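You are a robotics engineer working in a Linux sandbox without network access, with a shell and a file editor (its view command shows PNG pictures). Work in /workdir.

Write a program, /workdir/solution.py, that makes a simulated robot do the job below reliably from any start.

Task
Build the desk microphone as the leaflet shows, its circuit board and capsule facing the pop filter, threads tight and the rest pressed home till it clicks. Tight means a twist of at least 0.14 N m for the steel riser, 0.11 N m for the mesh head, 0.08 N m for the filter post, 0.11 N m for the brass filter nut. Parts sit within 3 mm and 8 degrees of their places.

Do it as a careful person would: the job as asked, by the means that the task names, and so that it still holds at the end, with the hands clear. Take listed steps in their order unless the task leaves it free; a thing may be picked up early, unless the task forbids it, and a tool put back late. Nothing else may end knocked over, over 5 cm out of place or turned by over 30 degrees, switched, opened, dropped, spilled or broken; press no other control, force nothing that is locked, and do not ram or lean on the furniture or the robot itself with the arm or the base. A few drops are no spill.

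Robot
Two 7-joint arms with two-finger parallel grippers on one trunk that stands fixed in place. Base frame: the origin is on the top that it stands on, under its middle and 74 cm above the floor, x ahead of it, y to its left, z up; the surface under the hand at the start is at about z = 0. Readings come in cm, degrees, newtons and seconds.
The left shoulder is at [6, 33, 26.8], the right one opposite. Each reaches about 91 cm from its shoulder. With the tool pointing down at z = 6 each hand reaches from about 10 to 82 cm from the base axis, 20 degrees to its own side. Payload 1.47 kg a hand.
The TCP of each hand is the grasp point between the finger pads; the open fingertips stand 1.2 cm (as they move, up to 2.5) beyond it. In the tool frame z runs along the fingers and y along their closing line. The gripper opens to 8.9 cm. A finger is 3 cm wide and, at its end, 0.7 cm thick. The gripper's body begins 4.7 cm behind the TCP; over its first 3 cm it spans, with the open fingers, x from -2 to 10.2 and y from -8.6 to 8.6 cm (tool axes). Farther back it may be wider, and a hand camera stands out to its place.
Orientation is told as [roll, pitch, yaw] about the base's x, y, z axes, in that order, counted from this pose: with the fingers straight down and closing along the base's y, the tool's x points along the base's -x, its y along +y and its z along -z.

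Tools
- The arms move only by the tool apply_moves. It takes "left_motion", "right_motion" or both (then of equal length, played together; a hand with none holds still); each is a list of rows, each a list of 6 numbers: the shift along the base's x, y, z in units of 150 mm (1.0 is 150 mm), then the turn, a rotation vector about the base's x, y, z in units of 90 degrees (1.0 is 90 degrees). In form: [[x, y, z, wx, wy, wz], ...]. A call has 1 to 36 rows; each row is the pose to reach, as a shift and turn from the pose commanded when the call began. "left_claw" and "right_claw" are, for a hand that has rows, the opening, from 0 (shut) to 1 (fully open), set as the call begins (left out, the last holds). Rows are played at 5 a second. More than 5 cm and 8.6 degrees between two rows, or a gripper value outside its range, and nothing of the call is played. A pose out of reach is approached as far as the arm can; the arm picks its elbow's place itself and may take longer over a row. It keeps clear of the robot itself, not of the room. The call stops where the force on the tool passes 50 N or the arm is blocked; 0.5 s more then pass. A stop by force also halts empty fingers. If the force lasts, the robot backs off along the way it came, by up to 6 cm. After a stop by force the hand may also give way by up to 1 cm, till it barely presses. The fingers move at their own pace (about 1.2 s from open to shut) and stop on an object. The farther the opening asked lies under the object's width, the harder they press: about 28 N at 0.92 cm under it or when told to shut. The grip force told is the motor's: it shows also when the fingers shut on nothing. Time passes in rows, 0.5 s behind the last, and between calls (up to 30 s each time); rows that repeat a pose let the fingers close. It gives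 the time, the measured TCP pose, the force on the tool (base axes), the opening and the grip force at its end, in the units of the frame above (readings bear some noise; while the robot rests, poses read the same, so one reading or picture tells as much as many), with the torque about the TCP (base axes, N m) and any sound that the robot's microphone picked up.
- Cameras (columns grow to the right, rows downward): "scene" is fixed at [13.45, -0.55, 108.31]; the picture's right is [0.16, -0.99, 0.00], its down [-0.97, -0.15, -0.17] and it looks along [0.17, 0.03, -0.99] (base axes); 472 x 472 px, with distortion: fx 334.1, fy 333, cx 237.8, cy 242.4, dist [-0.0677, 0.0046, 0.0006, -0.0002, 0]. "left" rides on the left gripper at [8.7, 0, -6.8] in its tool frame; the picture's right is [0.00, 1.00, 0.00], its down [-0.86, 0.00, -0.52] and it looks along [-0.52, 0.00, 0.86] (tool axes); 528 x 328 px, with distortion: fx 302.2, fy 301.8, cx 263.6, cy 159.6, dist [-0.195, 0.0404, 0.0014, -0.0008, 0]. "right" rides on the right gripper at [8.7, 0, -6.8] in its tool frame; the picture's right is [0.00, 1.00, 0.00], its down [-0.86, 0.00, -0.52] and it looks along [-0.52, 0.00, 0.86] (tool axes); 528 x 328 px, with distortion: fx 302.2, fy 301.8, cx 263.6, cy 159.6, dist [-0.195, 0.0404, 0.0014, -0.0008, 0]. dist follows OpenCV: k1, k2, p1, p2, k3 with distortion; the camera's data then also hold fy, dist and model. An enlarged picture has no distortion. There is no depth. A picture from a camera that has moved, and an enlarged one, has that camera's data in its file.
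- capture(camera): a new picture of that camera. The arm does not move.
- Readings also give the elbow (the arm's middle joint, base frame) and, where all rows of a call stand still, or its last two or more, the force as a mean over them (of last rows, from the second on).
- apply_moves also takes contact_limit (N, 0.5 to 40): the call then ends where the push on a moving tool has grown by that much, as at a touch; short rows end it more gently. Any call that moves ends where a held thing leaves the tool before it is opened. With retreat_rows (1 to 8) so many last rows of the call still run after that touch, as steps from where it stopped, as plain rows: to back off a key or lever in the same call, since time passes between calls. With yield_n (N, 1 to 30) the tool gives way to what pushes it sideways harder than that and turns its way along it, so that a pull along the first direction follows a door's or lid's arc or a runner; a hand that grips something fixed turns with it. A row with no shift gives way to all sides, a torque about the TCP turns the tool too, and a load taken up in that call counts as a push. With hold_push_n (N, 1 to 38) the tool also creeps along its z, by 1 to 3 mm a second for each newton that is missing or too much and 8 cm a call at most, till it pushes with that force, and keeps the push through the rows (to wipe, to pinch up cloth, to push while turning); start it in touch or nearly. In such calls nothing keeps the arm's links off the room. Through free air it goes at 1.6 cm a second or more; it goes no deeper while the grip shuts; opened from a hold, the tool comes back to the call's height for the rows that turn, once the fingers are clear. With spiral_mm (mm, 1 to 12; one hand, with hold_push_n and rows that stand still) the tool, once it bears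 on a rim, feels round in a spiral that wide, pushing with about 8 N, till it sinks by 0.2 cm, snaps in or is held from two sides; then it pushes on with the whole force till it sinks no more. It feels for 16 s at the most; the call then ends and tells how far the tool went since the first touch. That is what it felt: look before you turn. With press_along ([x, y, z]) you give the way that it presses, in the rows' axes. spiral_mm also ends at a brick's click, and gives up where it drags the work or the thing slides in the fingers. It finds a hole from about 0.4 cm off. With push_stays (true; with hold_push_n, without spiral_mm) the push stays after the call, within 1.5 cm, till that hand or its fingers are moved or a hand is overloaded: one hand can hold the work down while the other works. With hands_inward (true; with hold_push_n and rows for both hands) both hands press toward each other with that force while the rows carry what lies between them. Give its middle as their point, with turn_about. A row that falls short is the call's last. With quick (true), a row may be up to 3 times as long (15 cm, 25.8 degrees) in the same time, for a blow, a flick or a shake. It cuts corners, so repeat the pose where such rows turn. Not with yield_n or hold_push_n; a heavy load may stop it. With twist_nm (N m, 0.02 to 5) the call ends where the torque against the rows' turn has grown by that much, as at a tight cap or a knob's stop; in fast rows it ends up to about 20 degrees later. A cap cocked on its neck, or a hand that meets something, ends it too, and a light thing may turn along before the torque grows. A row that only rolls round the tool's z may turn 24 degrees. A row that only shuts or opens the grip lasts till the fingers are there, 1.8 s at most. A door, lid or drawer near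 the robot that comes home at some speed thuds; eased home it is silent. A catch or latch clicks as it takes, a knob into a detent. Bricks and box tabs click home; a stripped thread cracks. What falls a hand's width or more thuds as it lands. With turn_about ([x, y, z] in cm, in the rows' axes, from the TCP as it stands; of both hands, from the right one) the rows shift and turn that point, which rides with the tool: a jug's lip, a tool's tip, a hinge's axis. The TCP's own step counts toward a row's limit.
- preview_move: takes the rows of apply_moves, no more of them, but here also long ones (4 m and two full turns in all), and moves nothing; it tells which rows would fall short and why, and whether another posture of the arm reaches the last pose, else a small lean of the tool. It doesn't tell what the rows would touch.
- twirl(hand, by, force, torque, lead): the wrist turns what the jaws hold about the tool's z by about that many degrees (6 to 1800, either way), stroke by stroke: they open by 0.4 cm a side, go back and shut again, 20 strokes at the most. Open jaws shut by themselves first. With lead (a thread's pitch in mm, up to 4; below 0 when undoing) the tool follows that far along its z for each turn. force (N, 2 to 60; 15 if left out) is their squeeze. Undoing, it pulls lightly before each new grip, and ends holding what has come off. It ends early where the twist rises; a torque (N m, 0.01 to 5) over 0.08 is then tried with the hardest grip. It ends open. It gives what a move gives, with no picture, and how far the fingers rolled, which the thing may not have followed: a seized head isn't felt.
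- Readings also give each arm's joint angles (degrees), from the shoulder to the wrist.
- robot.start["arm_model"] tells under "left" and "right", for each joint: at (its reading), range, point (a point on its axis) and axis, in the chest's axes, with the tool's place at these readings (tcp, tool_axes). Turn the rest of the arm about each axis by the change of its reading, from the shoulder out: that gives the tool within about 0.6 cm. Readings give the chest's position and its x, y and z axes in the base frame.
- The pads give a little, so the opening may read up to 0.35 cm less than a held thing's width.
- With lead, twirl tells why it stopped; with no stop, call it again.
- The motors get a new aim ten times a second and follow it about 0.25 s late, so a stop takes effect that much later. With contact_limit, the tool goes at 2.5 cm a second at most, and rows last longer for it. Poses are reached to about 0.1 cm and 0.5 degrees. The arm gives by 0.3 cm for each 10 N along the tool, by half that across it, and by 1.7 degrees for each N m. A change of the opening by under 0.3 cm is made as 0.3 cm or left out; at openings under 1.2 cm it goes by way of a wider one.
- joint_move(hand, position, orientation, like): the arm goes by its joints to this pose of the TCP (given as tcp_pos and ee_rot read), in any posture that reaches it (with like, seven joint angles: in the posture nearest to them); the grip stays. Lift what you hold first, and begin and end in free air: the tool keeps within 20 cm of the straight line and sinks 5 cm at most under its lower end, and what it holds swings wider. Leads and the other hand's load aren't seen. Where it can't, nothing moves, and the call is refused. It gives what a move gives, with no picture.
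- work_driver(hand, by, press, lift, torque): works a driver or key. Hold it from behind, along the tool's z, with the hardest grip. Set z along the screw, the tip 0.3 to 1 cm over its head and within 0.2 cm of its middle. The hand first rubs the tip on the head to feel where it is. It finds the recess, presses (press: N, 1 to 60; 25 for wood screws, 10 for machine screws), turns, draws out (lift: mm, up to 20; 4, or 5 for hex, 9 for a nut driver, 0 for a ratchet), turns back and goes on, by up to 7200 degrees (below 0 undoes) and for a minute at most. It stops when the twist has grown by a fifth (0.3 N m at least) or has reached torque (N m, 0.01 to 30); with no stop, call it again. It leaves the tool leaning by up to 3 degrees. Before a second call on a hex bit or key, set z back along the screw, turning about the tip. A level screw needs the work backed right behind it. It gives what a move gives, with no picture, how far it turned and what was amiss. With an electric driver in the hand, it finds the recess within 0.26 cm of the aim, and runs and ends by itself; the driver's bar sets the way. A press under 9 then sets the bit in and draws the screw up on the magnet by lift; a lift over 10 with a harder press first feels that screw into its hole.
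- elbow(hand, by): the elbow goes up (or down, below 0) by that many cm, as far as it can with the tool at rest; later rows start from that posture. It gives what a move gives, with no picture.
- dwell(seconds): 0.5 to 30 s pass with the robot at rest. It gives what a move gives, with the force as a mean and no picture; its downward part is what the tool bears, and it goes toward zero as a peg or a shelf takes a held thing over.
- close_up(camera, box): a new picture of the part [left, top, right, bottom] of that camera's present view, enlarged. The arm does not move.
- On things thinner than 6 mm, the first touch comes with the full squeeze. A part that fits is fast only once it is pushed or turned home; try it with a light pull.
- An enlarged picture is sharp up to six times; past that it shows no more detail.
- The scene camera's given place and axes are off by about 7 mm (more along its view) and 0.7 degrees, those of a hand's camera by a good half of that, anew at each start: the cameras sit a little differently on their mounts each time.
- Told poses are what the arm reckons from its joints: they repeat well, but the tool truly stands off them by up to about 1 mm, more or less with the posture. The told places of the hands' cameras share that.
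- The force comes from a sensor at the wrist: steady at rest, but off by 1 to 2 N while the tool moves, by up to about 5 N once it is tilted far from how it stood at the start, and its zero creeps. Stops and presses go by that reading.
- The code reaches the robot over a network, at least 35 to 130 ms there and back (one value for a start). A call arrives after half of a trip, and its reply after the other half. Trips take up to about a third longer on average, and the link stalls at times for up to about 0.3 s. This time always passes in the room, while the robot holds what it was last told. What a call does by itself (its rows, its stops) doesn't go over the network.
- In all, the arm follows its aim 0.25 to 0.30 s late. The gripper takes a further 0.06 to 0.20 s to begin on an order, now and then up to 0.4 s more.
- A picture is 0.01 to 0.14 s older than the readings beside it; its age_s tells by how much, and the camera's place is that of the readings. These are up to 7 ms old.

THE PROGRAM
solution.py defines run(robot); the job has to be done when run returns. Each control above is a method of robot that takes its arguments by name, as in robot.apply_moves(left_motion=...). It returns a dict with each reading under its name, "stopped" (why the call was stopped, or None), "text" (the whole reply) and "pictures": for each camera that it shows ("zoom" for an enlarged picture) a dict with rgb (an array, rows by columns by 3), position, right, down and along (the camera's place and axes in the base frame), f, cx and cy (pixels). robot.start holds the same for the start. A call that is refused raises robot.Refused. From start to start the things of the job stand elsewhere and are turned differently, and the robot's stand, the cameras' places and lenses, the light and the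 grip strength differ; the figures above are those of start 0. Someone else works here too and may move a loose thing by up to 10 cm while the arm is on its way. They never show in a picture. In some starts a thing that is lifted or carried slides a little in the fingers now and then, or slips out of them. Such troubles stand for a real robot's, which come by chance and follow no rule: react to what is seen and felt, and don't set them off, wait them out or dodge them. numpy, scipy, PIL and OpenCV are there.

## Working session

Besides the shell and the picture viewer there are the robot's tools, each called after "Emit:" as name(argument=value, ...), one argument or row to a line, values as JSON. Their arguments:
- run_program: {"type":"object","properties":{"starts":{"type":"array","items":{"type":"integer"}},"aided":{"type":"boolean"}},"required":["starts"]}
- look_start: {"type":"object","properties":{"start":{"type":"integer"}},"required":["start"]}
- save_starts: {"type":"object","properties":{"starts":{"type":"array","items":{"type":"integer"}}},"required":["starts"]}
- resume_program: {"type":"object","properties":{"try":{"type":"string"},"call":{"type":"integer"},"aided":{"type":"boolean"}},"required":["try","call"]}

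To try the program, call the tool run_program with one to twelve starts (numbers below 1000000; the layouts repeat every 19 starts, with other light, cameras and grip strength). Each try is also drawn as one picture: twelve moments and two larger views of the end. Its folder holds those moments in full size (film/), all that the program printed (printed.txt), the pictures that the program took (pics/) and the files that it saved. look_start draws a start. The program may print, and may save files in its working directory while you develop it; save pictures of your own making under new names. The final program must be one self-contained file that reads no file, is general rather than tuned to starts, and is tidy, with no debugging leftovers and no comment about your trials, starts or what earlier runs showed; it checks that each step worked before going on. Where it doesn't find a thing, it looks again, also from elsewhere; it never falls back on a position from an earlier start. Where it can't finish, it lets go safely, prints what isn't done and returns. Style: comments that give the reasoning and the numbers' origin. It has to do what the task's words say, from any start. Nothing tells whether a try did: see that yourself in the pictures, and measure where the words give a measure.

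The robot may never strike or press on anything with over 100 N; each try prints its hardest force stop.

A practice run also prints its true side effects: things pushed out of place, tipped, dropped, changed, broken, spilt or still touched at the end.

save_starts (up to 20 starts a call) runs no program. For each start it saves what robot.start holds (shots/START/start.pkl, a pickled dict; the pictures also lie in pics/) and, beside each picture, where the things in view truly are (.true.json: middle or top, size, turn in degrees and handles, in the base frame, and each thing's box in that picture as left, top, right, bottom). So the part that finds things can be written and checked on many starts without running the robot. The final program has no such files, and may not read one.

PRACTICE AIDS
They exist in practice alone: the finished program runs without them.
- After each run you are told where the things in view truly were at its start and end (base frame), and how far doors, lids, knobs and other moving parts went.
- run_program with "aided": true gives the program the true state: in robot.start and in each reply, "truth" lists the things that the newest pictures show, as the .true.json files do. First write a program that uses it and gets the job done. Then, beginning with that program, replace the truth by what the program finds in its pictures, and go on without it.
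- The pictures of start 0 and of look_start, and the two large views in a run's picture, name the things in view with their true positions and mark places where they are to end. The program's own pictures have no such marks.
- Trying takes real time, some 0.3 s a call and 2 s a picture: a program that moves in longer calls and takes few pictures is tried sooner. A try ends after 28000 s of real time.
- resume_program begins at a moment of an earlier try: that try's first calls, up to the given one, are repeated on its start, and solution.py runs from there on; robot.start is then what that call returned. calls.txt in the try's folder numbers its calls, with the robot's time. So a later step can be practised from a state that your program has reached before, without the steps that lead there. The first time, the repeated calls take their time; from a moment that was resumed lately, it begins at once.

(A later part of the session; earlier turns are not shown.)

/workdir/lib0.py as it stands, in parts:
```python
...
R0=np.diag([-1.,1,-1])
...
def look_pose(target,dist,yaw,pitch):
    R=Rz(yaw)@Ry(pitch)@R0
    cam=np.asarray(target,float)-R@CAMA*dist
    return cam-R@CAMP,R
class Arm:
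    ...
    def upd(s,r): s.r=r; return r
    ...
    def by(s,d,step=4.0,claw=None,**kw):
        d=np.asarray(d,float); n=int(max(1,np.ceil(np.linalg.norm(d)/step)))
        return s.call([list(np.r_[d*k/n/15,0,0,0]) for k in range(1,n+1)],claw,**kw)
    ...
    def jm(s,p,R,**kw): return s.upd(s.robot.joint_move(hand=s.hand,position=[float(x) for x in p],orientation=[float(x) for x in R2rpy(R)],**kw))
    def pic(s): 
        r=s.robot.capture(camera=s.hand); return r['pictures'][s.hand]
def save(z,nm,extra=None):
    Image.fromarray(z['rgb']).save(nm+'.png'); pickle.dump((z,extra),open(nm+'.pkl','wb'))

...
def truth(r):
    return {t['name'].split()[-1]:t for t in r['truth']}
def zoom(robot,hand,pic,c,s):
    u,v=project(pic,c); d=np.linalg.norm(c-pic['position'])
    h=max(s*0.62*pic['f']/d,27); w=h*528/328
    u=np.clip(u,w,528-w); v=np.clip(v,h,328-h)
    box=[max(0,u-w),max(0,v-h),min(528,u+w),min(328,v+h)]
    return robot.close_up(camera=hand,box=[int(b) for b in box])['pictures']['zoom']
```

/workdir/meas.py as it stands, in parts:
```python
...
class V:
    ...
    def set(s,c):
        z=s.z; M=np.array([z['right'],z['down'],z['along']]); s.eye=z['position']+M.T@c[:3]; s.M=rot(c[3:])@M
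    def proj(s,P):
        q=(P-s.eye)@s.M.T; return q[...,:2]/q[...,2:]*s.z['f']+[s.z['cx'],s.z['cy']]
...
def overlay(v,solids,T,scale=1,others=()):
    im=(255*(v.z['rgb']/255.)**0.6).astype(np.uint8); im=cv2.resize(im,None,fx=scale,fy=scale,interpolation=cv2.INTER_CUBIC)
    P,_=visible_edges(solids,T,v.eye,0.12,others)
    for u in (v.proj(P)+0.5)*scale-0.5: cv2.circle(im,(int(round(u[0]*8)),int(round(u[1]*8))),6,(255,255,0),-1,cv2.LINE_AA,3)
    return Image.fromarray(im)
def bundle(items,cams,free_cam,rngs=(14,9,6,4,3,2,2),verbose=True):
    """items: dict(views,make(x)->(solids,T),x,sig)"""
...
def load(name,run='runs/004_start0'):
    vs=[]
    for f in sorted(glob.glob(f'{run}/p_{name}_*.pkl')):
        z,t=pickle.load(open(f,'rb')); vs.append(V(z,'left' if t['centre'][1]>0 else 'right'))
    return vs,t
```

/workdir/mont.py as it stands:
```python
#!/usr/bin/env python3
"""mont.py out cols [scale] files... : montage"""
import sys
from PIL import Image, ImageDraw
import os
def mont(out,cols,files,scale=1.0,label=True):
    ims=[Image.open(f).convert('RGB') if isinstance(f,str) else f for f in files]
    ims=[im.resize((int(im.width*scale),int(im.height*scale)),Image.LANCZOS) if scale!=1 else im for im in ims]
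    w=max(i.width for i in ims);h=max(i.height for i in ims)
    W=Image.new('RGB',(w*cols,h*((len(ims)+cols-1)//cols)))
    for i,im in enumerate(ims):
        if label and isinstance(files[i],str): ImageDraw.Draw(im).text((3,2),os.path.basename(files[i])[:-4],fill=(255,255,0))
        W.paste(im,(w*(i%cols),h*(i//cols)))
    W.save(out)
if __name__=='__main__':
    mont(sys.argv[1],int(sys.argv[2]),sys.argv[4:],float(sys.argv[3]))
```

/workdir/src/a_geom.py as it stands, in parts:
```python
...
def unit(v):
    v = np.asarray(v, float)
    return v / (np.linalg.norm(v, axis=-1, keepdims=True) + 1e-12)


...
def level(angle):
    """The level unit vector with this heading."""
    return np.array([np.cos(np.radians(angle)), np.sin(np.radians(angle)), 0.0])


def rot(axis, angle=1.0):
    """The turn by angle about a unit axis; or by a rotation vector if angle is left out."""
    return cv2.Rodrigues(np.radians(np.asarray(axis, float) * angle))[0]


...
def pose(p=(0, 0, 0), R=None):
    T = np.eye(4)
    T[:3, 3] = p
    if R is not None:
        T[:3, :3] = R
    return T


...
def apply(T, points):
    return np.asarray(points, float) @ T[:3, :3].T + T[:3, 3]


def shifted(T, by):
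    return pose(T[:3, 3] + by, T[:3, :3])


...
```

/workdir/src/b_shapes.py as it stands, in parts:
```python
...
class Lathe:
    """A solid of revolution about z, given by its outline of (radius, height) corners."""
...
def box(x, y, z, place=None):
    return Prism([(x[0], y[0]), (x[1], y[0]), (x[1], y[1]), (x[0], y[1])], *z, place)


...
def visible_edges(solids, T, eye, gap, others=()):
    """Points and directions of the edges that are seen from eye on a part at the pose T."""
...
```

Emit:
run_program(
  starts=[0],
  aided=true,
)

```text
start 0: the program ran to its end; ended at 160 s after 199 calls; force stops 0; side effects: none; picture: runs/006_start0/film.png
truly, at the start (base frame, cm): cast microphone foot middle [40.1, 6.7, 1.4], turned 8.0 degrees; circuit board middle [22.9, 11.4, 2.0], turned -117.0 degrees; blue body sleeve middle [34.0, 32.1, 2.5], turned -63.0 degrees; red trim ring middle [11.4, -12.9, 0.3], turned 95.0 degrees; pop filter middle [39.6, -26.0, 3.9], turned 148.0 degrees; steel riser middle [20.9, 6.2, 1.1], turned 6.0 degrees; shock mount middle [35.5, 41.6, 1.3], turned 99.0 degrees; microphone frame middle [18.6, -2.4, 2.0], turned 58.0 degrees; copper capsule deck middle [27.2, -18.5, 1.4], turned -92.0 degrees; gold capsule middle [52.7, -20.6, 0.7], turned -24.0 degrees; mesh head middle [49.5, -9.1, 2.1], turned 176.0 degrees; filter post middle [57.5, -6.2, 7.2], turned -81.0 degrees; brass filter nut middle [35.0, -5.5, 0.7], turned -67.0 degrees; leaflet middle [65.6, 23.6, 13.3], turned -84.0 degrees; solder station heat knob middle [63.0, -49.1, 2.8], turned to 0.0 degrees (shut 0.0, open 270.0)
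truly, at the end (base frame, cm): cast microphone foot middle [40.1, 6.7, 1.4], turned 8.0 degrees; circuit board middle [22.9, 11.4, 2.0], turned -117.0 degrees; blue body sleeve middle [34.0, 32.1, 2.5], turned -63.0 degrees; red trim ring middle [11.4, -12.9, 0.3], turned 95.0 degrees; pop filter middle [39.6, -26.0, 3.9], turned 148.0 degrees; steel riser middle [20.9, 6.2, 1.1], turned 6.0 degrees; shock mount middle [35.5, 41.6, 1.3], turned 99.0 degrees; microphone frame middle [18.6, -2.4, 2.0], turned 58.0 degrees; copper capsule deck middle [27.2, -18.5, 1.4], turned -92.0 degrees; gold capsule middle [52.7, -20.6, 0.7], turned -24.0 degrees; mesh head middle [49.5, -9.1, 2.1], turned 176.0 degrees; filter post middle [57.5, -6.2, 7.2], turned -81.0 degrees; brass filter nut middle [35.0, -5.5, 0.7], turned -67.0 degrees; leaflet middle [65.6, 23.6, 13.3], turned -84.0 degrees
truly, parts that move: solder station heat knob turns from 0 (shut) to 270 (open) degrees: 0 at the start, 0 to 0 on the way, 0 at the end
```

```bash
cd /workdir; D=$(ls -d runs/* | tail -1); echo $D; grep -v "^deck\|^sleeve" $D/log.txt | cut -c1-200; python3 mont.py pics/m.png 4 0.75 $D/mast*.png $D/stud_?_[0345].png
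```

```text
runs/006_start0
it found no way there; nothing moved
```

View /workdir/pics/m.png

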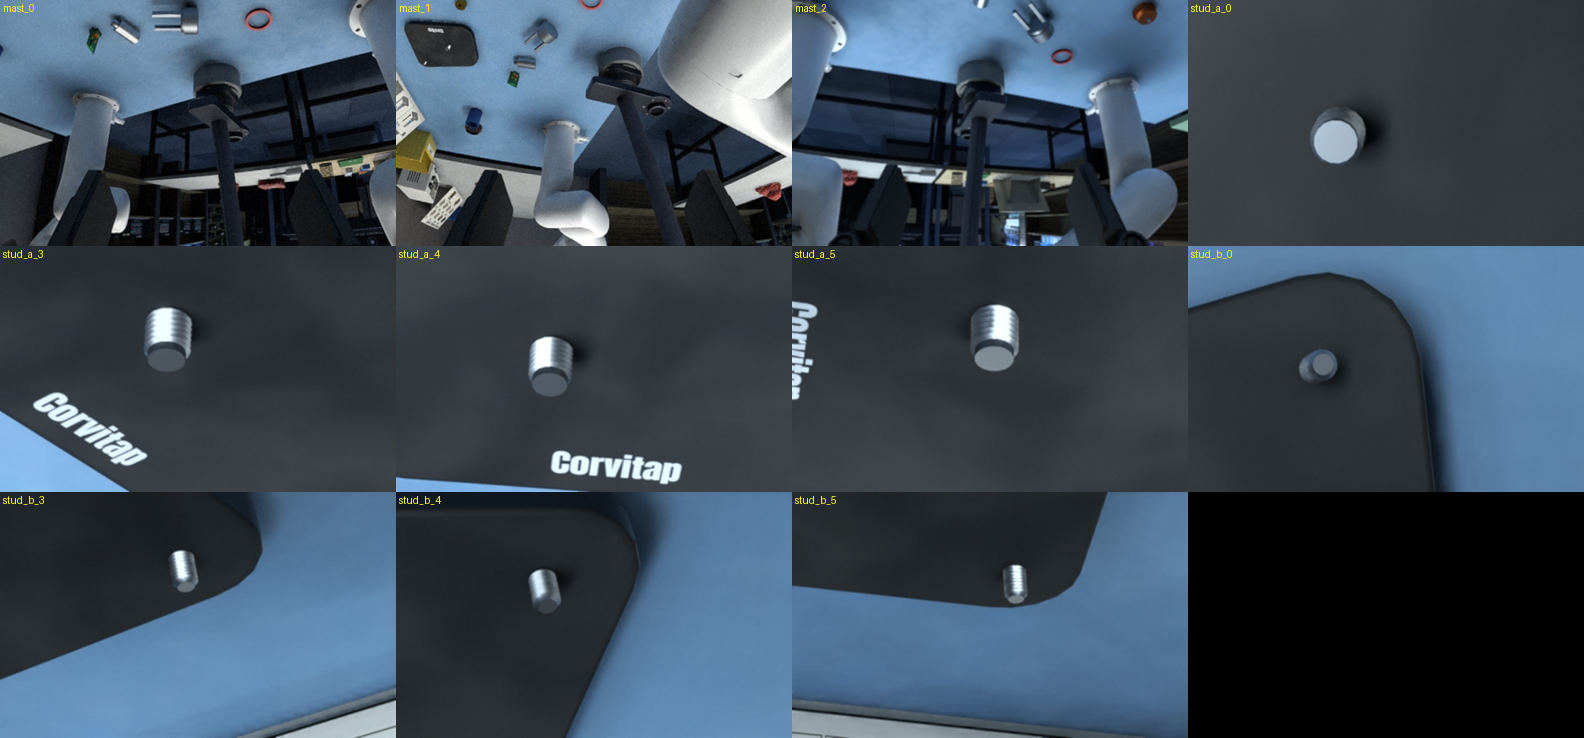

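```bash
cd /workdir; cat >> meas.py <<'EOF'
from scipy.optimize import least_squares
def shift_search(v,sol,T,R=60):
    P,D=visible_edges(sol,T,v.eye,0.1); uv=v.proj(P); t=unit(v.proj(P+D*.01)-uv); nn=t[:,::-1]*[1,-1]
    im=cv2.GaussianBlur(v.img,(0,0),2); gx=cv2.Sobel(im,-1,1,0)/8; gy=cv2.Sobel(im,-1,0,1)/8
    s=np.arange(-R,R+1,2); S=np.stack(np.meshgrid(s,s),-1).reshape(-1,2); q=np.round(uv[None]+S[:,None]).astype(int); q[...,0]=q[...,0].clip(0,527);q[...,1]=q[...,1].clip(0,327)
    g=np.linalg.norm(gx[q[...,1],q[...,0]]*nn[:,:1]+gy[q[...,1],q[...,0]]*nn[:,1:],axis=2); sc=(g/(g+.2)).mean(1)
    return S[sc.argmax()]
def loadc(pat):
    vs=[]
    for f in sorted(glob.glob(pat)):
        z,e=pickle.load(open(f,'rb')); v=V(z,e['hand'] if e else 'left'); v.e=e; vs.append(v)
    return vs
EOF
cat > m2.py <<'EOF'
from meas import *
from mont import mont
def up(x): return pose(x[:3])
def tube(x): return [Lathe([(x[3],0),(x[4],0),(x[4],x[5]),(x[3],x[5])])],up(x)
deck=lambda x:([Lathe([(0,0),(1.7,0),(1.7,x[3]),(x[4],x[3]),(x[4],x[5]),(x[6],x[5]),(x[6],x[7]),(x[8],x[9]),(.3,x[9]),(.3,2.7),(.2,2.8),(0,2.8)],unseen=(1,2,8,9,10))],up(x))
out={}
for n,mk,d,h in (('deck',deck,[.35,2.02,.68,1.67,1.85,1.52,2.0],'right'),('sleeve',tube,[1.73,2.03,5.0],'left')):
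    vs=loadc(f'runs/006_start0/c_{n}_*.pkl'); t=vs[0].e['t']
    it=dict(views=vs,make=mk,x=np.array([*t['centre'][:2],0,*d],float))
    sol,T=mk(it['x']); c=T[:3,3]+[0,0,1.5]
    obs=[(v,v.proj(c)+shift_search(v,sol,T)) for v in vs]
    def res(x):
        r=[]
        for v,u in obs: v.set(x[:6]); r+=list(v.proj(c+x[6:])-u)
        return np.r_[r,x]
    x=least_squares(res,np.zeros(9),loss='soft_l1').x; cams={h:x[:6]}; it['x'][:3]+=x[6:]; print(x)
    bundle([it],cams,True); print(cams,it['x']); out[h]=cams[h]
    # per view residual shift
    for v in vs:
        sol,T=mk(it['x']); M=v.M
        i2=dict(views=[v],make=lambda y:(sol,shifted(T,M.T@y)),x=np.zeros(3)); bundle([i2],dict(cams),False,rngs=(5,3,2,2),verbose=False)
        print('  ',i2['x'],'dist %.1f'%np.linalg.norm(v.eye-c), 'tcp-from-cam', v.e['R'].T@(v.z['position']-v.e['p']))
pickle.dump(out,open('cams0.pkl','wb'))
EOF
python3 m2.py
```

```text
[-0.252 -0.136  0.751 -0.092  0.094 -0.111 -0.067 -0.001 -0.084]
median resid 0.40502283722162247
{'right': array([-0.252, -0.169,  0.784, -0.022,  0.092, -0.109])} [ 27.138 -18.495  -0.076   0.377   1.99    0.698   1.647   1.819   1.495   1.996]
   [0.003 0.018 0.012] dist 16.9 tcp-from-cam [ 8.703 -0.05  -6.779]
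   [ 0.003 -0.001  0.02 ] dist 21.0 tcp-from-cam [ 8.717 -0.056 -6.659]
   [0.035 0.013 0.033] dist 34.9 tcp-from-cam [ 8.743 -0.044 -6.721]
   [-0.014  0.004  0.024] dist 28.5 tcp-from-cam [ 8.749 -0.069 -6.74 ]
   [0.027 0.004 0.062] dist 29.1 tcp-from-cam [ 8.719 -0.05  -6.651]
   [0.008 0.001 0.01 ] dist 16.8 tcp-from-cam [ 8.75   0.06  -6.715]
   [-0.006 -0.004 -0.003] dist 21.0 tcp-from-cam [ 8.781 -0.002 -6.688]
   [-0.01   0.017  0.066] dist 35.1 tcp-from-cam [ 8.694  0.05  -6.699]
   [-0.007 -0.018  0.016] dist 24.6 tcp-from-cam [ 8.77   0.052 -6.686]
   [-0.024 -0.005 -0.035] dist 24.8 tcp-from-cam [ 8.75   0.087 -6.717]
   [-0.001 -0.001 -0.028] dist 16.8 tcp-from-cam [ 8.641  0.096 -6.71 ]
   [-0.007  0.013 -0.018] dist 21.0 tcp-from-cam [ 8.6    0.088 -6.747]
   [ 0.002 -0.012 -0.046] dist 35.0 tcp-from-cam [ 8.626  0.081 -6.695]
   [-0.003  0.005  0.009] dist 24.6 tcp-from-cam [ 8.637  0.115 -6.736]
   [-0.03   0.02  -0.076] dist 28.5 tcp-from-cam [ 8.617  0.076 -6.72 ]
[ 0.015 -0.291 -0.564  0.489 -0.253 -0.271 -0.12  -0.009 -0.137]
median resid 0.497025714837946
{'left': array([-0.017, -0.261, -0.527,  0.522, -0.318, -0.215])} [33.895 32.092  0.041  1.733  2.045  4.934]
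   [-0.004  0.046 -0.026] dist 28.7 tcp-from-cam [ 8.676 -0.071 -6.77 ]
   [ 0.005 -0.013 -0.012] dist 25.2 tcp-from-cam [ 8.688 -0.057 -6.742]
   [ 0.003 -0.012 -0.039] dist 30.6 tcp-from-cam [ 8.657 -0.044 -6.726]
   [ 0.005 -0.01  -0.036] dist 30.6 tcp-from-cam [ 8.661 -0.044 -6.735]
   [-0.031  0.041 -0.043] dist 31.2 tcp-from-cam [ 8.64  -0.07  -6.769]
   [-0.015 -0.027  0.014] dist 18.4 tcp-from-cam [ 8.715  0.013 -6.775]
   [-0.003  0.01  -0.004] dist 23.4 tcp-from-cam [ 8.739 -0.008 -6.747]
   [-0.026 -0.001 -0.012] dist 37.4 tcp-from-cam [ 8.72 -0.01 -6.75]
   [-0.011  0.034  0.019] dist 26.9 tcp-from-cam [ 8.699  0.007 -6.769]
   [ 0.005 -0.056 -0.018] dist 26.8 tcp-from-cam [ 8.71   0.012 -6.702]
   [ 0.032 -0.018  0.024] dist 18.4 tcp-from-cam [ 8.677  0.072 -6.76 ]
   [-0.015  0.016  0.001] dist 23.4 tcp-from-cam [ 8.688  0.063 -6.738]
   [ 0.054 -0.052 -0.023] dist 37.4 tcp-from-cam [ 8.698  0.072 -6.741]
   [-0.015 -0.016  0.021] dist 26.9 tcp-from-cam [ 8.671  0.082 -6.728]
   [ 0.003  0.009 -0.006] dist 26.8 tcp-from-cam [ 8.638  0.058 -6.75 ]
```

```bash
cd /workdir
cat > m3.py <<'EOF'
from meas import *
from mont import mont
cams=pickle.load(open('cams0.pkl','rb'))
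def up(x): return pose(x[:3])
def upy(x): return pose(x[:3],rot(Z,x[3]*10))
def lie(x,r): return pose([x[0],x[1],x[2]+r],rot(Z,x[3]*10)@rot(Y,90))
items={}
def add(n,make,x0):
    vs,t=load(n); items[n]=dict(views=vs,make=make,x=np.array(x0(np.array(t['centre'])-[.07,0,0],t['yaw']),float),t=t)
add('ring',lambda x:([Lathe([(x[3],0),(x[4],0),(x[4],x[5]),(x[3],x[5])])],up(x)),lambda c,y:[*c[:2],0,1.69,2.1,.6])
add('nut',lambda x:([Lathe([(x[3],x[6]),(x[4],x[6]),(x[4],x[5]),(x[3],x[5])])],up(x)),lambda c,y:[*c[:2],0,0.28,1.03,1.4,0.4])
add('mount',lambda x:([Lathe([(0,0),(x[3],0),(x[3],x[4]),(x[5],x[4]),(x[6],x[4]-.5),(x[6],x[7]),(x[8],x[7]),(x[8],x[9]),(0,x[9])],unseen=(4,))],up(x)),lambda c,y:[*c[:2],0,2.9,1.4,2.6,2.35,2.5,2.0,1.4])
add('riser',lambda x:([Lathe([(x[4],0),(x[5],0),(x[5],x[6]),(x[7],x[6]),(x[7],x[8]),(x[9],x[10]),(0,x[10]),(0,1.2),(.42,1.2),(.42,.15)],unseen=(8,))],lie(x,1.1)),lambda c,y:[*(c-level(y)*2.5)[:2],0,y/10,.57,1.1,4,.6,4.8,.42,5])
def frame(x):
    s=[Lathe([(0,0),(x[4],0),(x[5],x[6]),(x[5],x[7]),(x[8],x[7]),(x[8],x[9]),(x[10],x[11]),(0,x[11])])]
    for sg in (-1,1):
        s+=[box((-x[14],x[14]),sorted((sg*x[12],sg*x[13])),(x[11],x[15]))]
    return s,lie(x,1.95)@pose(R=rot(Z,x[16]*10))
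add('frame',frame,lambda c,y:[*(c-level(y)*3.3)[:2],0,y/10,1.8,1.95,.15,2.0,1.7,2.35,1.55,2.5,1.1,1.5,.28,6.6,0])
def board(x):
    return [box((-x[4],x[4]),(-x[5],x[5]),(0,x[6])),box((-x[7],x[7]),(-x[8],x[8]),(0,x[9])),box((-x[10],x[10]),(-x[11],x[11]),(x[12],x[13]))],upy(x)
add('board',board,lambda c,y:[*c[:2],0,y/10,.08,1.3,4,.78,.8,.7,.33,.6,2.5,3.7])
def cap(x):
    disc=Lathe([(0,-x[9]),(x[8],-x[9]),(x[7],-x[10]),(x[7],x[10]),(x[8],x[9]),(0,x[9])],pose([0,0,x[11]],rot(Y,90)))
    return [Lathe([(x[12],0),(x[5],0),(x[5],x[6]),(0,x[6]),(0,.8),(.31,.8),(.31,.1)],unseen=(5,6)),disc],pose(x[:3],rot(Z,x[3]*10)@rot(Y,x[4]*10))
add('capsule',cap,lambda c,y:[*(c-level(y)*1.88)[:2],1.0,y/10,9.9,.9,1.05,1.38,1.25,.5,.38,2.42,.4])
add('head',lambda x:([Lathe([(1.75,0),(x[4],0),(x[4],x[5]),(x[6],x[5]+.01),(x[6],x[7]),(x[8],x[9]),(x[10],x[11]),(0,x[11]),(0,5),(1.75,4.9)],unseen=(3,9))],lie(x,2.05)),lambda c,y:[*(c-level(y)*2.75)[:2],0,y/10,2.05,.95,2.03,4.85,1.8,5.25,1.35,5.5])
add('post',lambda x:([Lathe([(0,0),(x[3],0),(x[3],x[4]),(x[5],x[4]),(x[5],x[6]),(x[7],x[6]),(x[7],x[8]-.1),(x[7]-.1,x[8]),(0,x[8])],unseen=(6,))],up(x)),lambda c,y:[*c[:2],0,1.35,1.0,.65,12.2,.25,14.4])
def filt(x):
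    disc=Lathe([(0,-.05),(x[12],-.05),(x[12],-x[10]),(x[9],-x[10]),(x[9],x[10]),(x[12],x[10]),(x[12],.05),(0,.05)],pose([0,x[11],x[8]],rot(Y,90)))
    return [box((-x[4],x[4]),(x[5],x[6]),(0,x[7])),disc,Lathe([(x[13],x[7]-.01),(x[13]+.001,x[7]-.01),(x[13]+.001,x[7]),(x[13],x[7])],unseen=(0,1,2))],upy(x)
add('filter',filt,lambda c,y:[*(c+level(y+90)*3.8)[:2],0,y/10,1.1,-7.6,1.2,1.0,4.5,3.3,.3,-5.5,2.85,.33])
for n,it in items.items():
    bundle([it],cams,False,rngs=(16,12,9,6,4,3,2,2),verbose=False); print(n,it['x'])
pickle.dump({n:it['x'] for n,it in items.items()},open('dims.pkl','wb'))
mont('pics/m.png',4,[overlay(it['views'][k],*it['make'](it['x'])) for n,it in items.items() if n not in('nut','ring') for k in ((0,1) if n!='post' else (0,2))],scale=0.9)
EOF
python3 m3.py
```

```text
ring [ 11.362 -12.903  -0.042   1.687   2.094   0.577]
nut [34.931 -5.445 -0.068  0.268  1.043  1.378  0.353]
mount [35.536 41.556 -0.3    2.779  1.78   2.638  2.39   2.682  2.114  1.733]
riser [18.385  5.965 -0.144  0.6    0.507  1.1    3.907  0.541  4.815  0.462  4.904]
frame [16.79  -5.178 -0.069  5.844  1.797  1.954  0.159  2.014  1.577  2.513  1.554  2.521  1.099  1.583  0.407  6.604  0.019]
board [ 22.854  11.378  -0.118 -11.68    0.087   1.257   4.074   0.803   0.756   0.774   0.359   0.581   2.49    3.725]
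capsule [ 50.886 -19.781   0.926  -2.395   9.924   0.904   1.03    1.359   1.301   0.463   0.376   2.426   0.291]
head [52.108 -9.226 -0.071 17.591  2.046  0.916  2.046  4.792  1.944  5.189  1.264  5.488]
post [57.459 -6.231 -0.108  1.391  1.091  0.656 12.185  0.106 14.504]
filter [ 37.415 -29.294  -0.043  14.802   1.085  -7.777   1.083   1.002   4.336   3.338   0.294  -5.608   2.791   0.309]
```

View /workdir/pics/m.png

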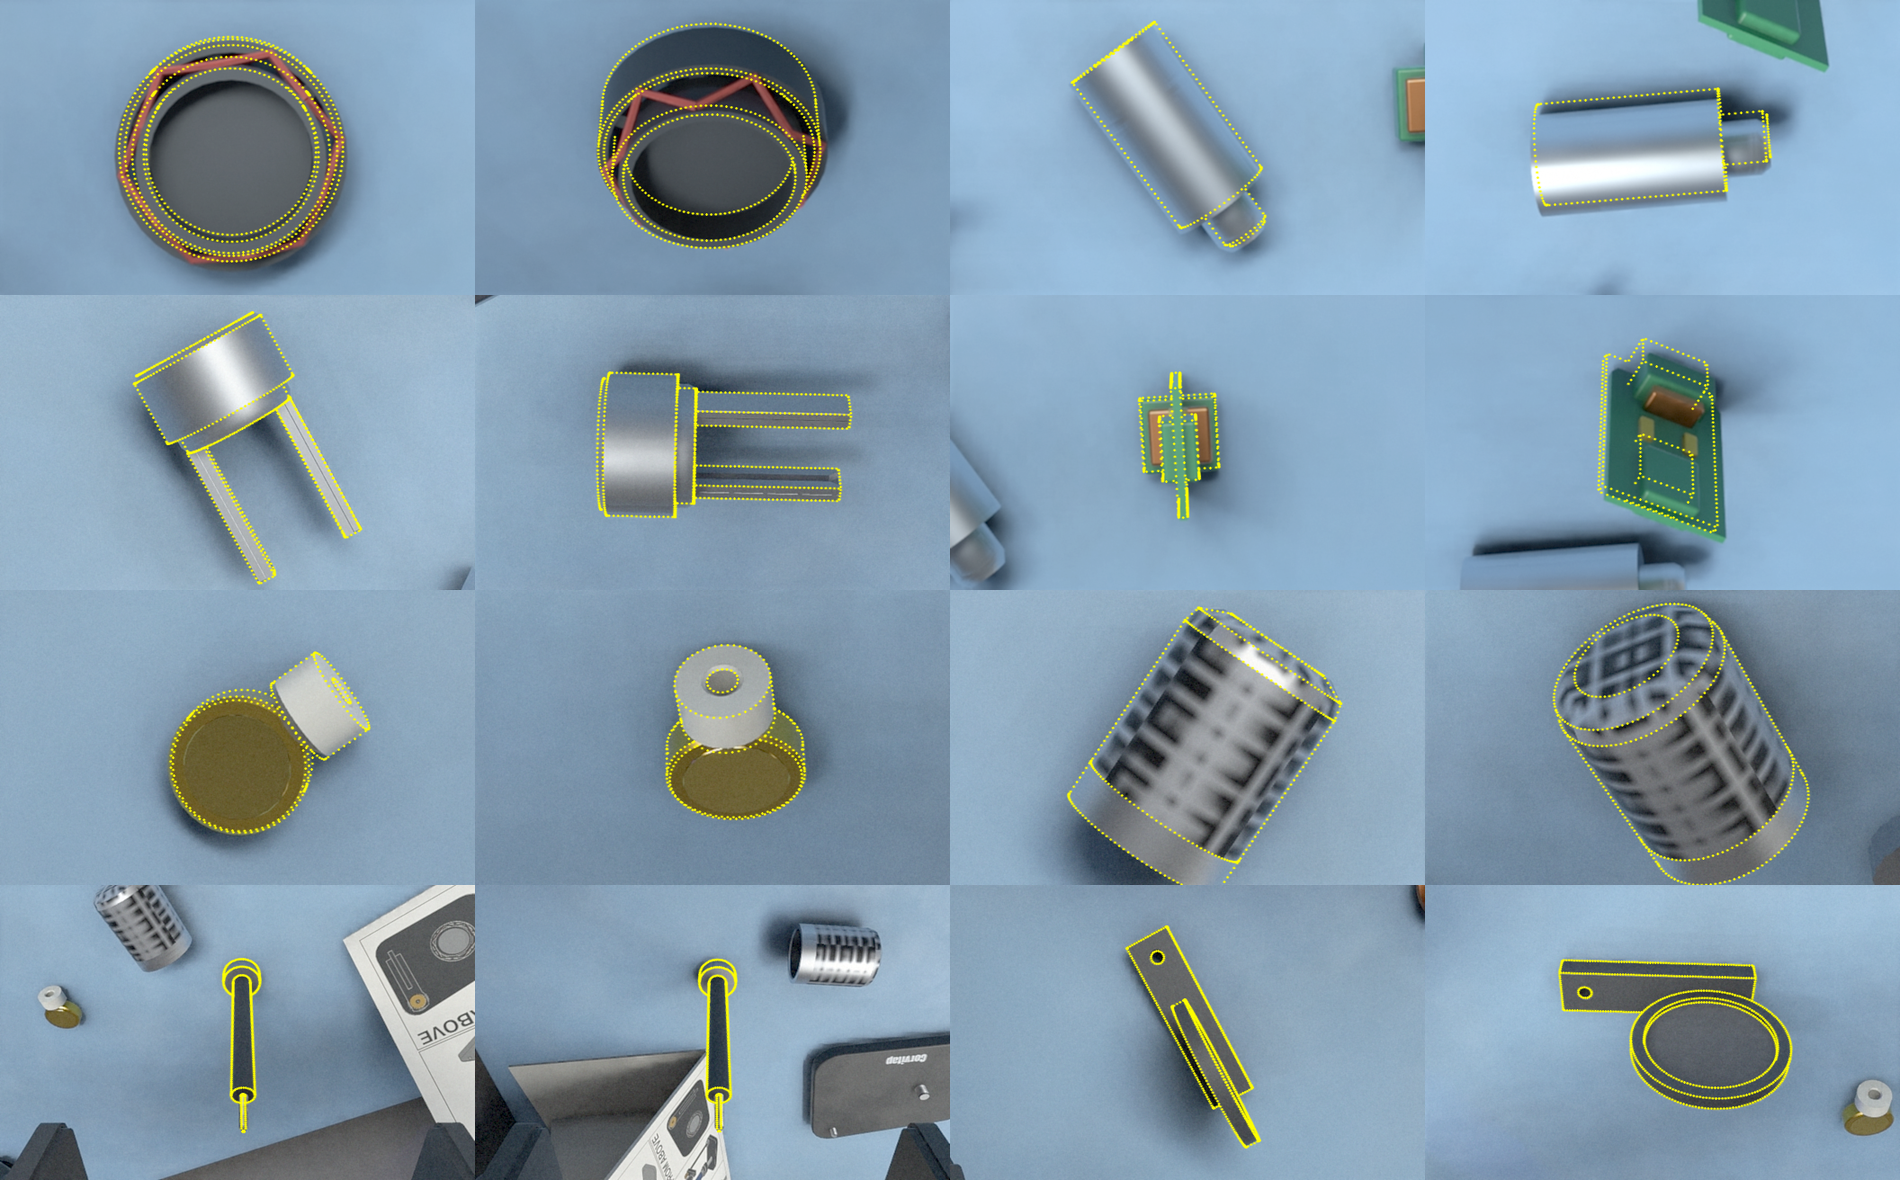

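```bash
cd /workdir; cat > m4.py <<'EOF'
from meas import *
from mont import mont
cams=pickle.load(open('cams0.pkl','rb'))
def lie(c,y,r): return pose([c[0],c[1],r],rot(Z,y)@rot(Y,90))
M={}
M['riser']=([Lathe([(.55,0),(1.1,0),(1.1,4),(.6,4),(.6,4.8),(.42,5),(0,5),(0,1.2),(.42,1.2),(.42,.15)],unseen=(8,))],lambda c,y:lie(c-level(y)*2.5,y,1.1))
M['board']=([box((-.08,.08),(-1.3,1.3),(0,4)),box((-.8,.8),(-.8,.8),(0,.75)),box((-.35,.35),(-.6,.6),(2.5,3.7))],lambda c,y:pose([*c[:2],0],rot(Z,y)))
M['sleeve']=([Lathe([(1.73,0),(2.05,0),(2.05,5),(1.73,5)])],lambda c,y:pose([*c[:2],0]))
M['mount']=([Lathe([(0,0),(2.9,0),(2.9,1.4),(2.6,1.4),(2.35,1),(2.35,2.5),(2,2.5),(2,1.4),(0,1.4)],unseen=(4,))],lambda c,y:pose([*c[:2],0]))
M['nut']=([Lathe([(.27,.35),(1.045,.35),(1.045,1.4),(.27,1.4)])],lambda c,y:pose([*c[:2],0]))
M['deck']=([Lathe([(0,0),(1.7,0),(1.7,.4),(2,.4),(2,.7),(1.65,.7),(1.65,1.83),(1.5,2),(0,2)],unseen=(1,2))],lambda c,y:pose([*c[:2],0]))
for n,(sol,f) in M.items():
    vs,t=load(n); T=f(np.array(t['centre']),t['yaw'])
    for v in vs:
        v.set(cams[v.hand]); s=shift_search(v,sol,T); d=np.linalg.norm(T[:3,3]-v.eye); Mx=v.M
        i2=dict(views=[v],make=lambda y:(sol,shifted(T,Mx.T@y)),x=np.r_[s*d/v.z['f'],0]); bundle([i2],dict(cams),False,rngs=(5,3,2,2),verbose=False)
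        print(n,v.hand,'cam',i2['x'],'base',Mx.T@i2['x'],'age',v.z['age_s'])
EOF
python3 m4.py
```

```text
riser left cam [-0.053  0.005  0.012] base [-0.021 -0.049 -0.012] age 0.019
riser left cam [-0.106  0.116  0.048] base [-0.107 -0.118  0.04 ] age 0.046
riser left cam [-0.014 -0.175  0.214] base [ 0.005 -0.017 -0.276] age 0.023
riser left cam [ 0.072 -0.164  0.09 ] base [-0.091  0.032 -0.176] age 0.048
board left cam [-0.027  0.002  0.079] base [-0.003 -0.028 -0.078] age 0.036
board left cam [0.094 0.212 0.275] base [ 0.096 -0.341 -0.064] age 0.026
board left cam [-0.078 -0.11   0.39 ] base [ 0.116 -0.153 -0.365] age 0.022
board left cam [ 0.03  -0.146  0.198] base [ 0.005  0.039 -0.244] age 0.021
sleeve left cam [-0.004  0.239  0.1  ] base [ 0.213 -0.129 -0.07 ] age 0.017
sleeve left cam [0.138 0.036 0.221] base [ 0.139 -0.173 -0.141] age 0.046
sleeve left cam [0.026 0.169 0.205] base [ 0.24  -0.108 -0.042] age 0.035
sleeve left cam [ 0.068 -0.173  0.075] base [-0.103  0.02  -0.171] age 0.021
mount left cam [-0.022  0.22   0.102] base [ 0.188 -0.134 -0.076] age 0.031
mount left cam [0.115 0.031 0.319] base [ 0.117 -0.235 -0.216] age 0.017
mount left cam [0.097 0.168 0.33 ] base [ 0.348 -0.085 -0.134] age 0.043
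mount left cam [ 0.013 -0.145  0.276] base [ 0.057  0.05  -0.302] age 0.018
nut right cam [ 0.098 -0.041  0.158] base [-0.069  0.072 -0.162] age 0.049
nut right cam [ 0.021 -0.107  0.186] base [ 0.047 -0.003 -0.21 ] age 0.035
nut right cam [ 0.077 -0.082  0.17 ] base [ 0.005  0.092 -0.182] age 0.038
nut right cam [ 0.098 -0.061  0.205] base [-0.097  0.09  -0.195] age 0.02
deck right cam [ 0.019 -0.072  0.224] base [-0.05  -0.008 -0.23 ] age 0.017
deck right cam [-0.002 -0.065  0.206] base [ 0.075 -0.044 -0.198] age 0.019
deck right cam [ 0.086 -0.061  0.211] base [-0.085  0.093 -0.199] age 0.033
```

```bash
cd /workdir; cat lib0.py > solution.py; cat >> solution.py <<'EOF'
def run(robot):
    T=truth(robot.start)
    L=Arm(robot,'left'); A=Arm(robot,'right')
    L.jm([25,45,30],R0); A.jm([25,-45,30],R0)
    def shot(H,n,k,tag):
        t=T[n]; c=np.array(t['centre']); pic=H.pic()
        z=zoom(robot,H.hand,pic,c,max(t['size'])); save(z,f'{tag}_{n}_{k:02d}',dict(t=t,hand=H.hand,p=H.p,R=H.R,q=H.r[H.hand+'_joint angles'],wide={k:v for k,v in pic.items() if k!='rgb'}))
    for n in ('board','sleeve'):
        c=np.array(T[n]['centre']); k=0
        for yaw,pitch in [(0,25),(-60,-10),(0,-10),(60,-10)]:
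            p,R=look_pose(c,33,yaw-30,pitch)
            L.jm(p,R); shot(L,n,k,'c'); k+=1
            L.upd(robot.dwell(seconds=1.5)); shot(L,n,k,'c'); k+=1
            L.by([0,0,3]); L.by([0,0,-3]); shot(L,n,k,'c'); k+=1
EOF
```

```text
(no output)
```

Emit:
run_program(
  starts=[0],
  aided=true,
)

```text
start 0: the program ran to its end; ended at 67 s after 82 calls; force stops 0; side effects: none; picture: runs/007_start0/film.png
truly, at the start (base frame, cm): cast microphone foot middle [40.1, 6.7, 1.4], turned 8.0 degrees; circuit board middle [22.9, 11.4, 2.0], turned -117.0 degrees; blue body sleeve middle [34.0, 32.1, 2.5], turned -63.0 degrees; red trim ring middle [11.4, -12.9, 0.3], turned 95.0 degrees; pop filter middle [39.6, -26.0, 3.9], turned 148.0 degrees; steel riser middle [20.9, 6.2, 1.1], turned 6.0 degrees; shock mount middle [35.5, 41.6, 1.3], turned 99.0 degrees; microphone frame middle [18.6, -2.4, 2.0], turned 58.0 degrees; copper capsule deck middle [27.2, -18.5, 1.4], turned -92.0 degrees; gold capsule middle [52.7, -20.6, 0.7], turned -24.0 degrees; mesh head middle [49.5, -9.1, 2.1], turned 176.0 degrees; filter post middle [57.5, -6.2, 7.2], turned -81.0 degrees; brass filter nut middle [35.0, -5.5, 0.7], turned -67.0 degrees; leaflet middle [65.6, 23.6, 13.3], turned -84.0 degrees; solder station heat knob middle [63.0, -49.1, 2.8], turned to 0.0 degrees (shut 0.0, open 270.0)
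truly, at the end (base frame, cm): cast microphone foot middle [40.1, 6.7, 1.4], turned 8.0 degrees; circuit board middle [22.9, 11.4, 2.0], turned -117.0 degrees; blue body sleeve middle [34.0, 32.1, 2.5], turned -63.0 degrees; red trim ring middle [11.4, -12.9, 0.3], turned 95.0 degrees; pop filter middle [39.6, -26.0, 3.9], turned 148.0 degrees; steel riser middle [20.9, 6.2, 1.1], turned 6.0 degrees; shock mount middle [35.5, 41.6, 1.3], turned 99.0 degrees; microphone frame middle [18.6, -2.4, 2.0], turned 58.0 degrees; copper capsule deck middle [27.2, -18.5, 1.4], turned -92.0 degrees; gold capsule middle [52.7, -20.6, 0.7], turned -24.0 degrees; mesh head middle [49.5, -9.1, 2.1], turned 176.0 degrees; filter post middle [57.5, -6.2, 7.2], turned -81.0 degrees; brass filter nut middle [35.0, -5.5, 0.7], turned -67.0 degrees; leaflet middle [65.6, 23.6, 13.3], turned -84.0 degrees
truly, parts that move: solder station heat knob turns from 0 (shut) to 270 (open) degrees: 0 at the start, 0 to 0 on the way, 0 at the end
```

```bash
cd /workdir; D=$(ls -d runs/* | tail -1); echo $D; python3 - <<EOF
s=open('m4.py').read().split('for n,(sol,f)')[0]
exec(s)
for n in ('board','sleeve'):
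    sol,f=M[n]
    for v in loadc('$D/c_%s_*.pkl'%n):
        t=v.e['t']; T=f(np.array(t['centre']),t['yaw'])
        v.set(cams[v.hand]); s=shift_search(v,sol,T); d=np.linalg.norm(T[:3,3]-v.eye); Mx=v.M
        i2=dict(views=[v],make=lambda y:(sol,shifted(T,Mx.T@y)),x=np.r_[s*d/v.z['f'],0]); bundle([i2],dict(cams),False,rngs=(5,3,2,2),verbose=False)
        print(n,'cam',i2['x'].round(2),'base',(Mx.T@i2['x']).round(2),np.round(v.e['q']), (v.e['R'].T@(v.z['position']-v.e['p'])).round(2))
print([np.round(v.e['q']).tolist() for v in loadc('runs/006_start0/c_sleeve*.pkl')[::5]])
EOF
```

```text
runs/007_start0
board cam [-0.04  0.    0.06] base [-0.01 -0.04 -0.06] [  99.  -24.  -46.  128.   -6.   92. -151.] [ 8.72  0.01 -6.71]
board cam [-0.04  0.04  0.06] base [ 0.02 -0.06 -0.06] [  99.  -24.  -46.  128.   -6.   91. -151.] [ 8.7  -0.   -6.74]
board cam [-0.04  0.04  0.08] base [ 0.02 -0.06 -0.08] [  98.  -24.  -46.  128.   -5.   91. -151.] [ 8.72  0.02 -6.76]
board cam [0.14 0.23 0.27] base [ 0.14 -0.35 -0.05] [-16. -73.  23. 163.  32.  90.  80.] [ 8.66 -0.02 -6.76]
board cam [0.09 0.19 0.29] base [ 0.09 -0.33 -0.08] [-16. -73.  23. 163.  32.  90.  80.] [ 8.72 -0.06 -6.76]
board cam [0.09 0.2  0.29] base [ 0.09 -0.34 -0.08] [-16. -73.  23. 163.  32.  90.  80.] [ 8.7  -0.09 -6.77]
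board cam [-0.08 -0.09  0.17] base [-0.   -0.09 -0.19] [  67.  -81.    7.  170.    1.   83. -142.] [ 8.71  0.02 -6.76]
board cam [-0.09 -0.1   0.04] base [-0.08 -0.05 -0.09] [  67.  -81.    7.  170.    1.   83. -142.] [ 8.72  0.02 -6.75]
board cam [-0.08 -0.11  0.14] base [-0.03 -0.07 -0.18] [  67.  -81.    7.  170.    1.   83. -141.] [ 8.69 -0.01 -6.74]
board cam [ 0.   -0.15  0.2 ] base [ 0.01  0.01 -0.25] [ 27. -52.  47. 148.  26.  75. -97.] [ 8.68  0.02 -6.82]
board cam [ 0.03 -0.14  0.2 ] base [ 0.    0.04 -0.24] [ 27. -52.  47. 148.  26.  75. -97.] [ 8.71  0.05 -6.76]
board cam [ 0.04 -0.14  0.19] base [-0.    0.05 -0.23] [ 27. -52.  47. 148.  26.  75. -97.] [ 8.69  0.08 -6.81]
sleeve cam [0.   0.22 0.07] base [ 0.2  -0.11 -0.05] [-72. -48.  63. 126.  22.  97. 124.] [ 8.72 -0.03 -6.72]
sleeve cam [0.   0.21 0.08] base [ 0.19 -0.11 -0.05] [-72. -48.  63. 126.  22.  97. 124.] [ 8.72 -0.02 -6.72]
sleeve cam [0.   0.22 0.08] base [ 0.2  -0.11 -0.05] [-72. -48.  63. 126.  21.  97. 124.] [ 8.72  0.   -6.75]
sleeve cam [0.15 0.05 0.2 ] base [ 0.15 -0.17 -0.11] [-24. -29.  -3. 145.   8.  69.  60.] [ 8.69 -0.06 -6.78]
sleeve cam [0.15 0.05 0.19] base [ 0.16 -0.16 -0.1 ] [-25. -30.  -3. 145.   8.  69.  60.] [ 8.71 -0.04 -6.77]
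sleeve cam [0.15 0.05 0.24] base [ 0.16 -0.19 -0.14] [-25. -30.  -3. 145.   8.  69.  60.] [ 8.66 -0.1  -6.7 ]
sleeve cam [-0.    0.17  0.21] base [ 0.23 -0.13 -0.04] [-32. -74.   3. 167.  12.  82. 118.] [ 8.71 -0.02 -6.78]
sleeve cam [0.01 0.18 0.21] base [ 0.24 -0.13 -0.04] [-32. -74.   3. 167.  12.  82. 118.] [ 8.71 -0.04 -6.77]
sleeve cam [0.03 0.14 0.24] base [ 0.25 -0.1  -0.08] [-32. -74.   4. 167.  12.  82. 118.] [ 8.74 -0.02 -6.76]
sleeve cam [ 0.05 -0.16  0.07] base [-0.09  0.01 -0.16] [ 56. -73. -16. 165. -25.  86. -98.] [ 8.7   0.06 -6.78]
sleeve cam [ 0.05 -0.16  0.08] base [-0.08  0.01 -0.17] [ 56. -73. -16. 165. -25.  86. -98.] [ 8.7   0.05 -6.78]
sleeve cam [ 0.05 -0.16  0.13] base [-0.06  0.02 -0.21] [ 55. -73. -16. 165. -25.  86. -98.] [ 8.68  0.07 -6.78]
[[117.0, -116.0, -39.0, 142.0, -63.0, 141.0, -175.0], [81.0, -97.0, -71.0, 157.0, -75.0, 104.0, -141.0], [77.0, -83.0, -72.0, 157.0, -70.0, 91.0, -75.0]]
```

```bash
cd /workdir
cat >> meas.py <<'EOF'
def perview(it,cams,seed=True,rounds=3):
    """each view gets its own pointing correction"""
    cs={}
    for k,v in enumerate(it['views']):
        if not hasattr(v,'h0'): v.h0=v.hand
        v.hand=f'{v.h0}{k}'; cs[v.hand]=cams[v.h0].copy(); v.set(cs[v.hand])
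    def point(rngs,seed):
        sol,T=it['make'](it['x'])
        for v in it['views']:
            v.set(cs[v.hand]); d=np.linalg.norm(T[:3,3]-v.eye); Mx=v.M
            s=shift_search(v,sol,T,30)*d/v.z['f'] if seed else np.zeros(2)
            i2=dict(views=[v],make=lambda y:(sol,shifted(T,Mx[:2].T@y)),x=s); bundle([i2],dict(cs),False,rngs=rngs,verbose=False)
            M0=np.array([v.z['right'],v.z['down'],v.z['along']]); cs[v.hand][:3]-=M0@(Mx[:2].T@i2['x'])
    point((6,4,3),seed)
    for r in ((12,8,6),(5,4,3),(3,2,2),(2,2))[:rounds+1]:
        bundle([it],cs,False,rngs=r,verbose=False); point(r[-2:],False)
    for v in it['views']: v.set(cs[v.hand])
EOF
cat > m5.py <<'EOF'
from meas import *
from mont import mont
src=open('m3.py').read().split('for n,it in items.items():')[0]
exec(src)
items['mount']['x'][3:]=[2.9,1.4,2.6,2.35,2.5,2.0,1.4]
for n in ('mount','riser','frame','board','capsule','head'):
    it=items[n]; perview(it,cams); print(n,it['x'])
# foot: rectify a top view
vs=loadc('runs/006_start0/c_foot*.pkl')
T=pose([40.1-.08,6.7,0],rot(Z,8))
ims=[]
for v,zz in ((vs[1],1.7),):
    v.set(cams['left']); g=np.mgrid[7.5:-7.5:-0.025,-9:9:0.025]; P=apply(T,np.stack([g[1],g[0],0*g[0]+zz],-1)); u=v.proj(P).astype(np.float32)
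    im=cv2.remap((255*(v.z['rgb']/255.)**.6).astype(np.uint8),u[...,0],u[...,1],cv2.INTER_CUBIC)
    for k in range(0,720,40): cv2.line(im,(k,0),(k,600),(255,255,0) if k==360 else (120,120,60),1)
    for k in range(20,600,40): cv2.line(im,(0,k),(720,k),(255,255,0) if k==300 else (120,120,60),1)
    Image.fromarray(im).save('pics/m2.png')
from scipy.optimize import least_squares
mont('pics/m.png',3,[overlay(items[n]['views'][k],*items[n]['make'](items[n]['x'])) for n,k in (('mount',0),('mount',1),('riser',1),('riser',2),('board',1),('board',2))])
EOF
python3 m5.py
```

```text
mount [35.425 41.604 -0.023  2.887  1.473  2.593  2.3    2.469  1.982  1.608]
riser [18.347  5.931 -0.004  0.618  0.603  1.096  3.993  0.598  4.84   0.448  4.989]
frame [16.788 -5.203 -0.017  5.851  1.792  1.952  0.156  1.999  1.596  2.498  1.593  2.499  1.093  1.582  0.404  6.579  0.02 ]
board [ 22.825  11.404   0.026 -11.716   0.086   1.291   3.927   0.791   0.784   0.706   0.343   0.585   2.337   3.691]
capsule [ 50.899 -19.839   1.007  -2.384   9.916   0.902   0.909   1.369   1.291   0.459   0.371   2.449   0.39 ]
head [52.154 -9.288  0.01  17.606  2.024  0.912  2.025  4.787  1.928  5.187  1.339  5.499]
```

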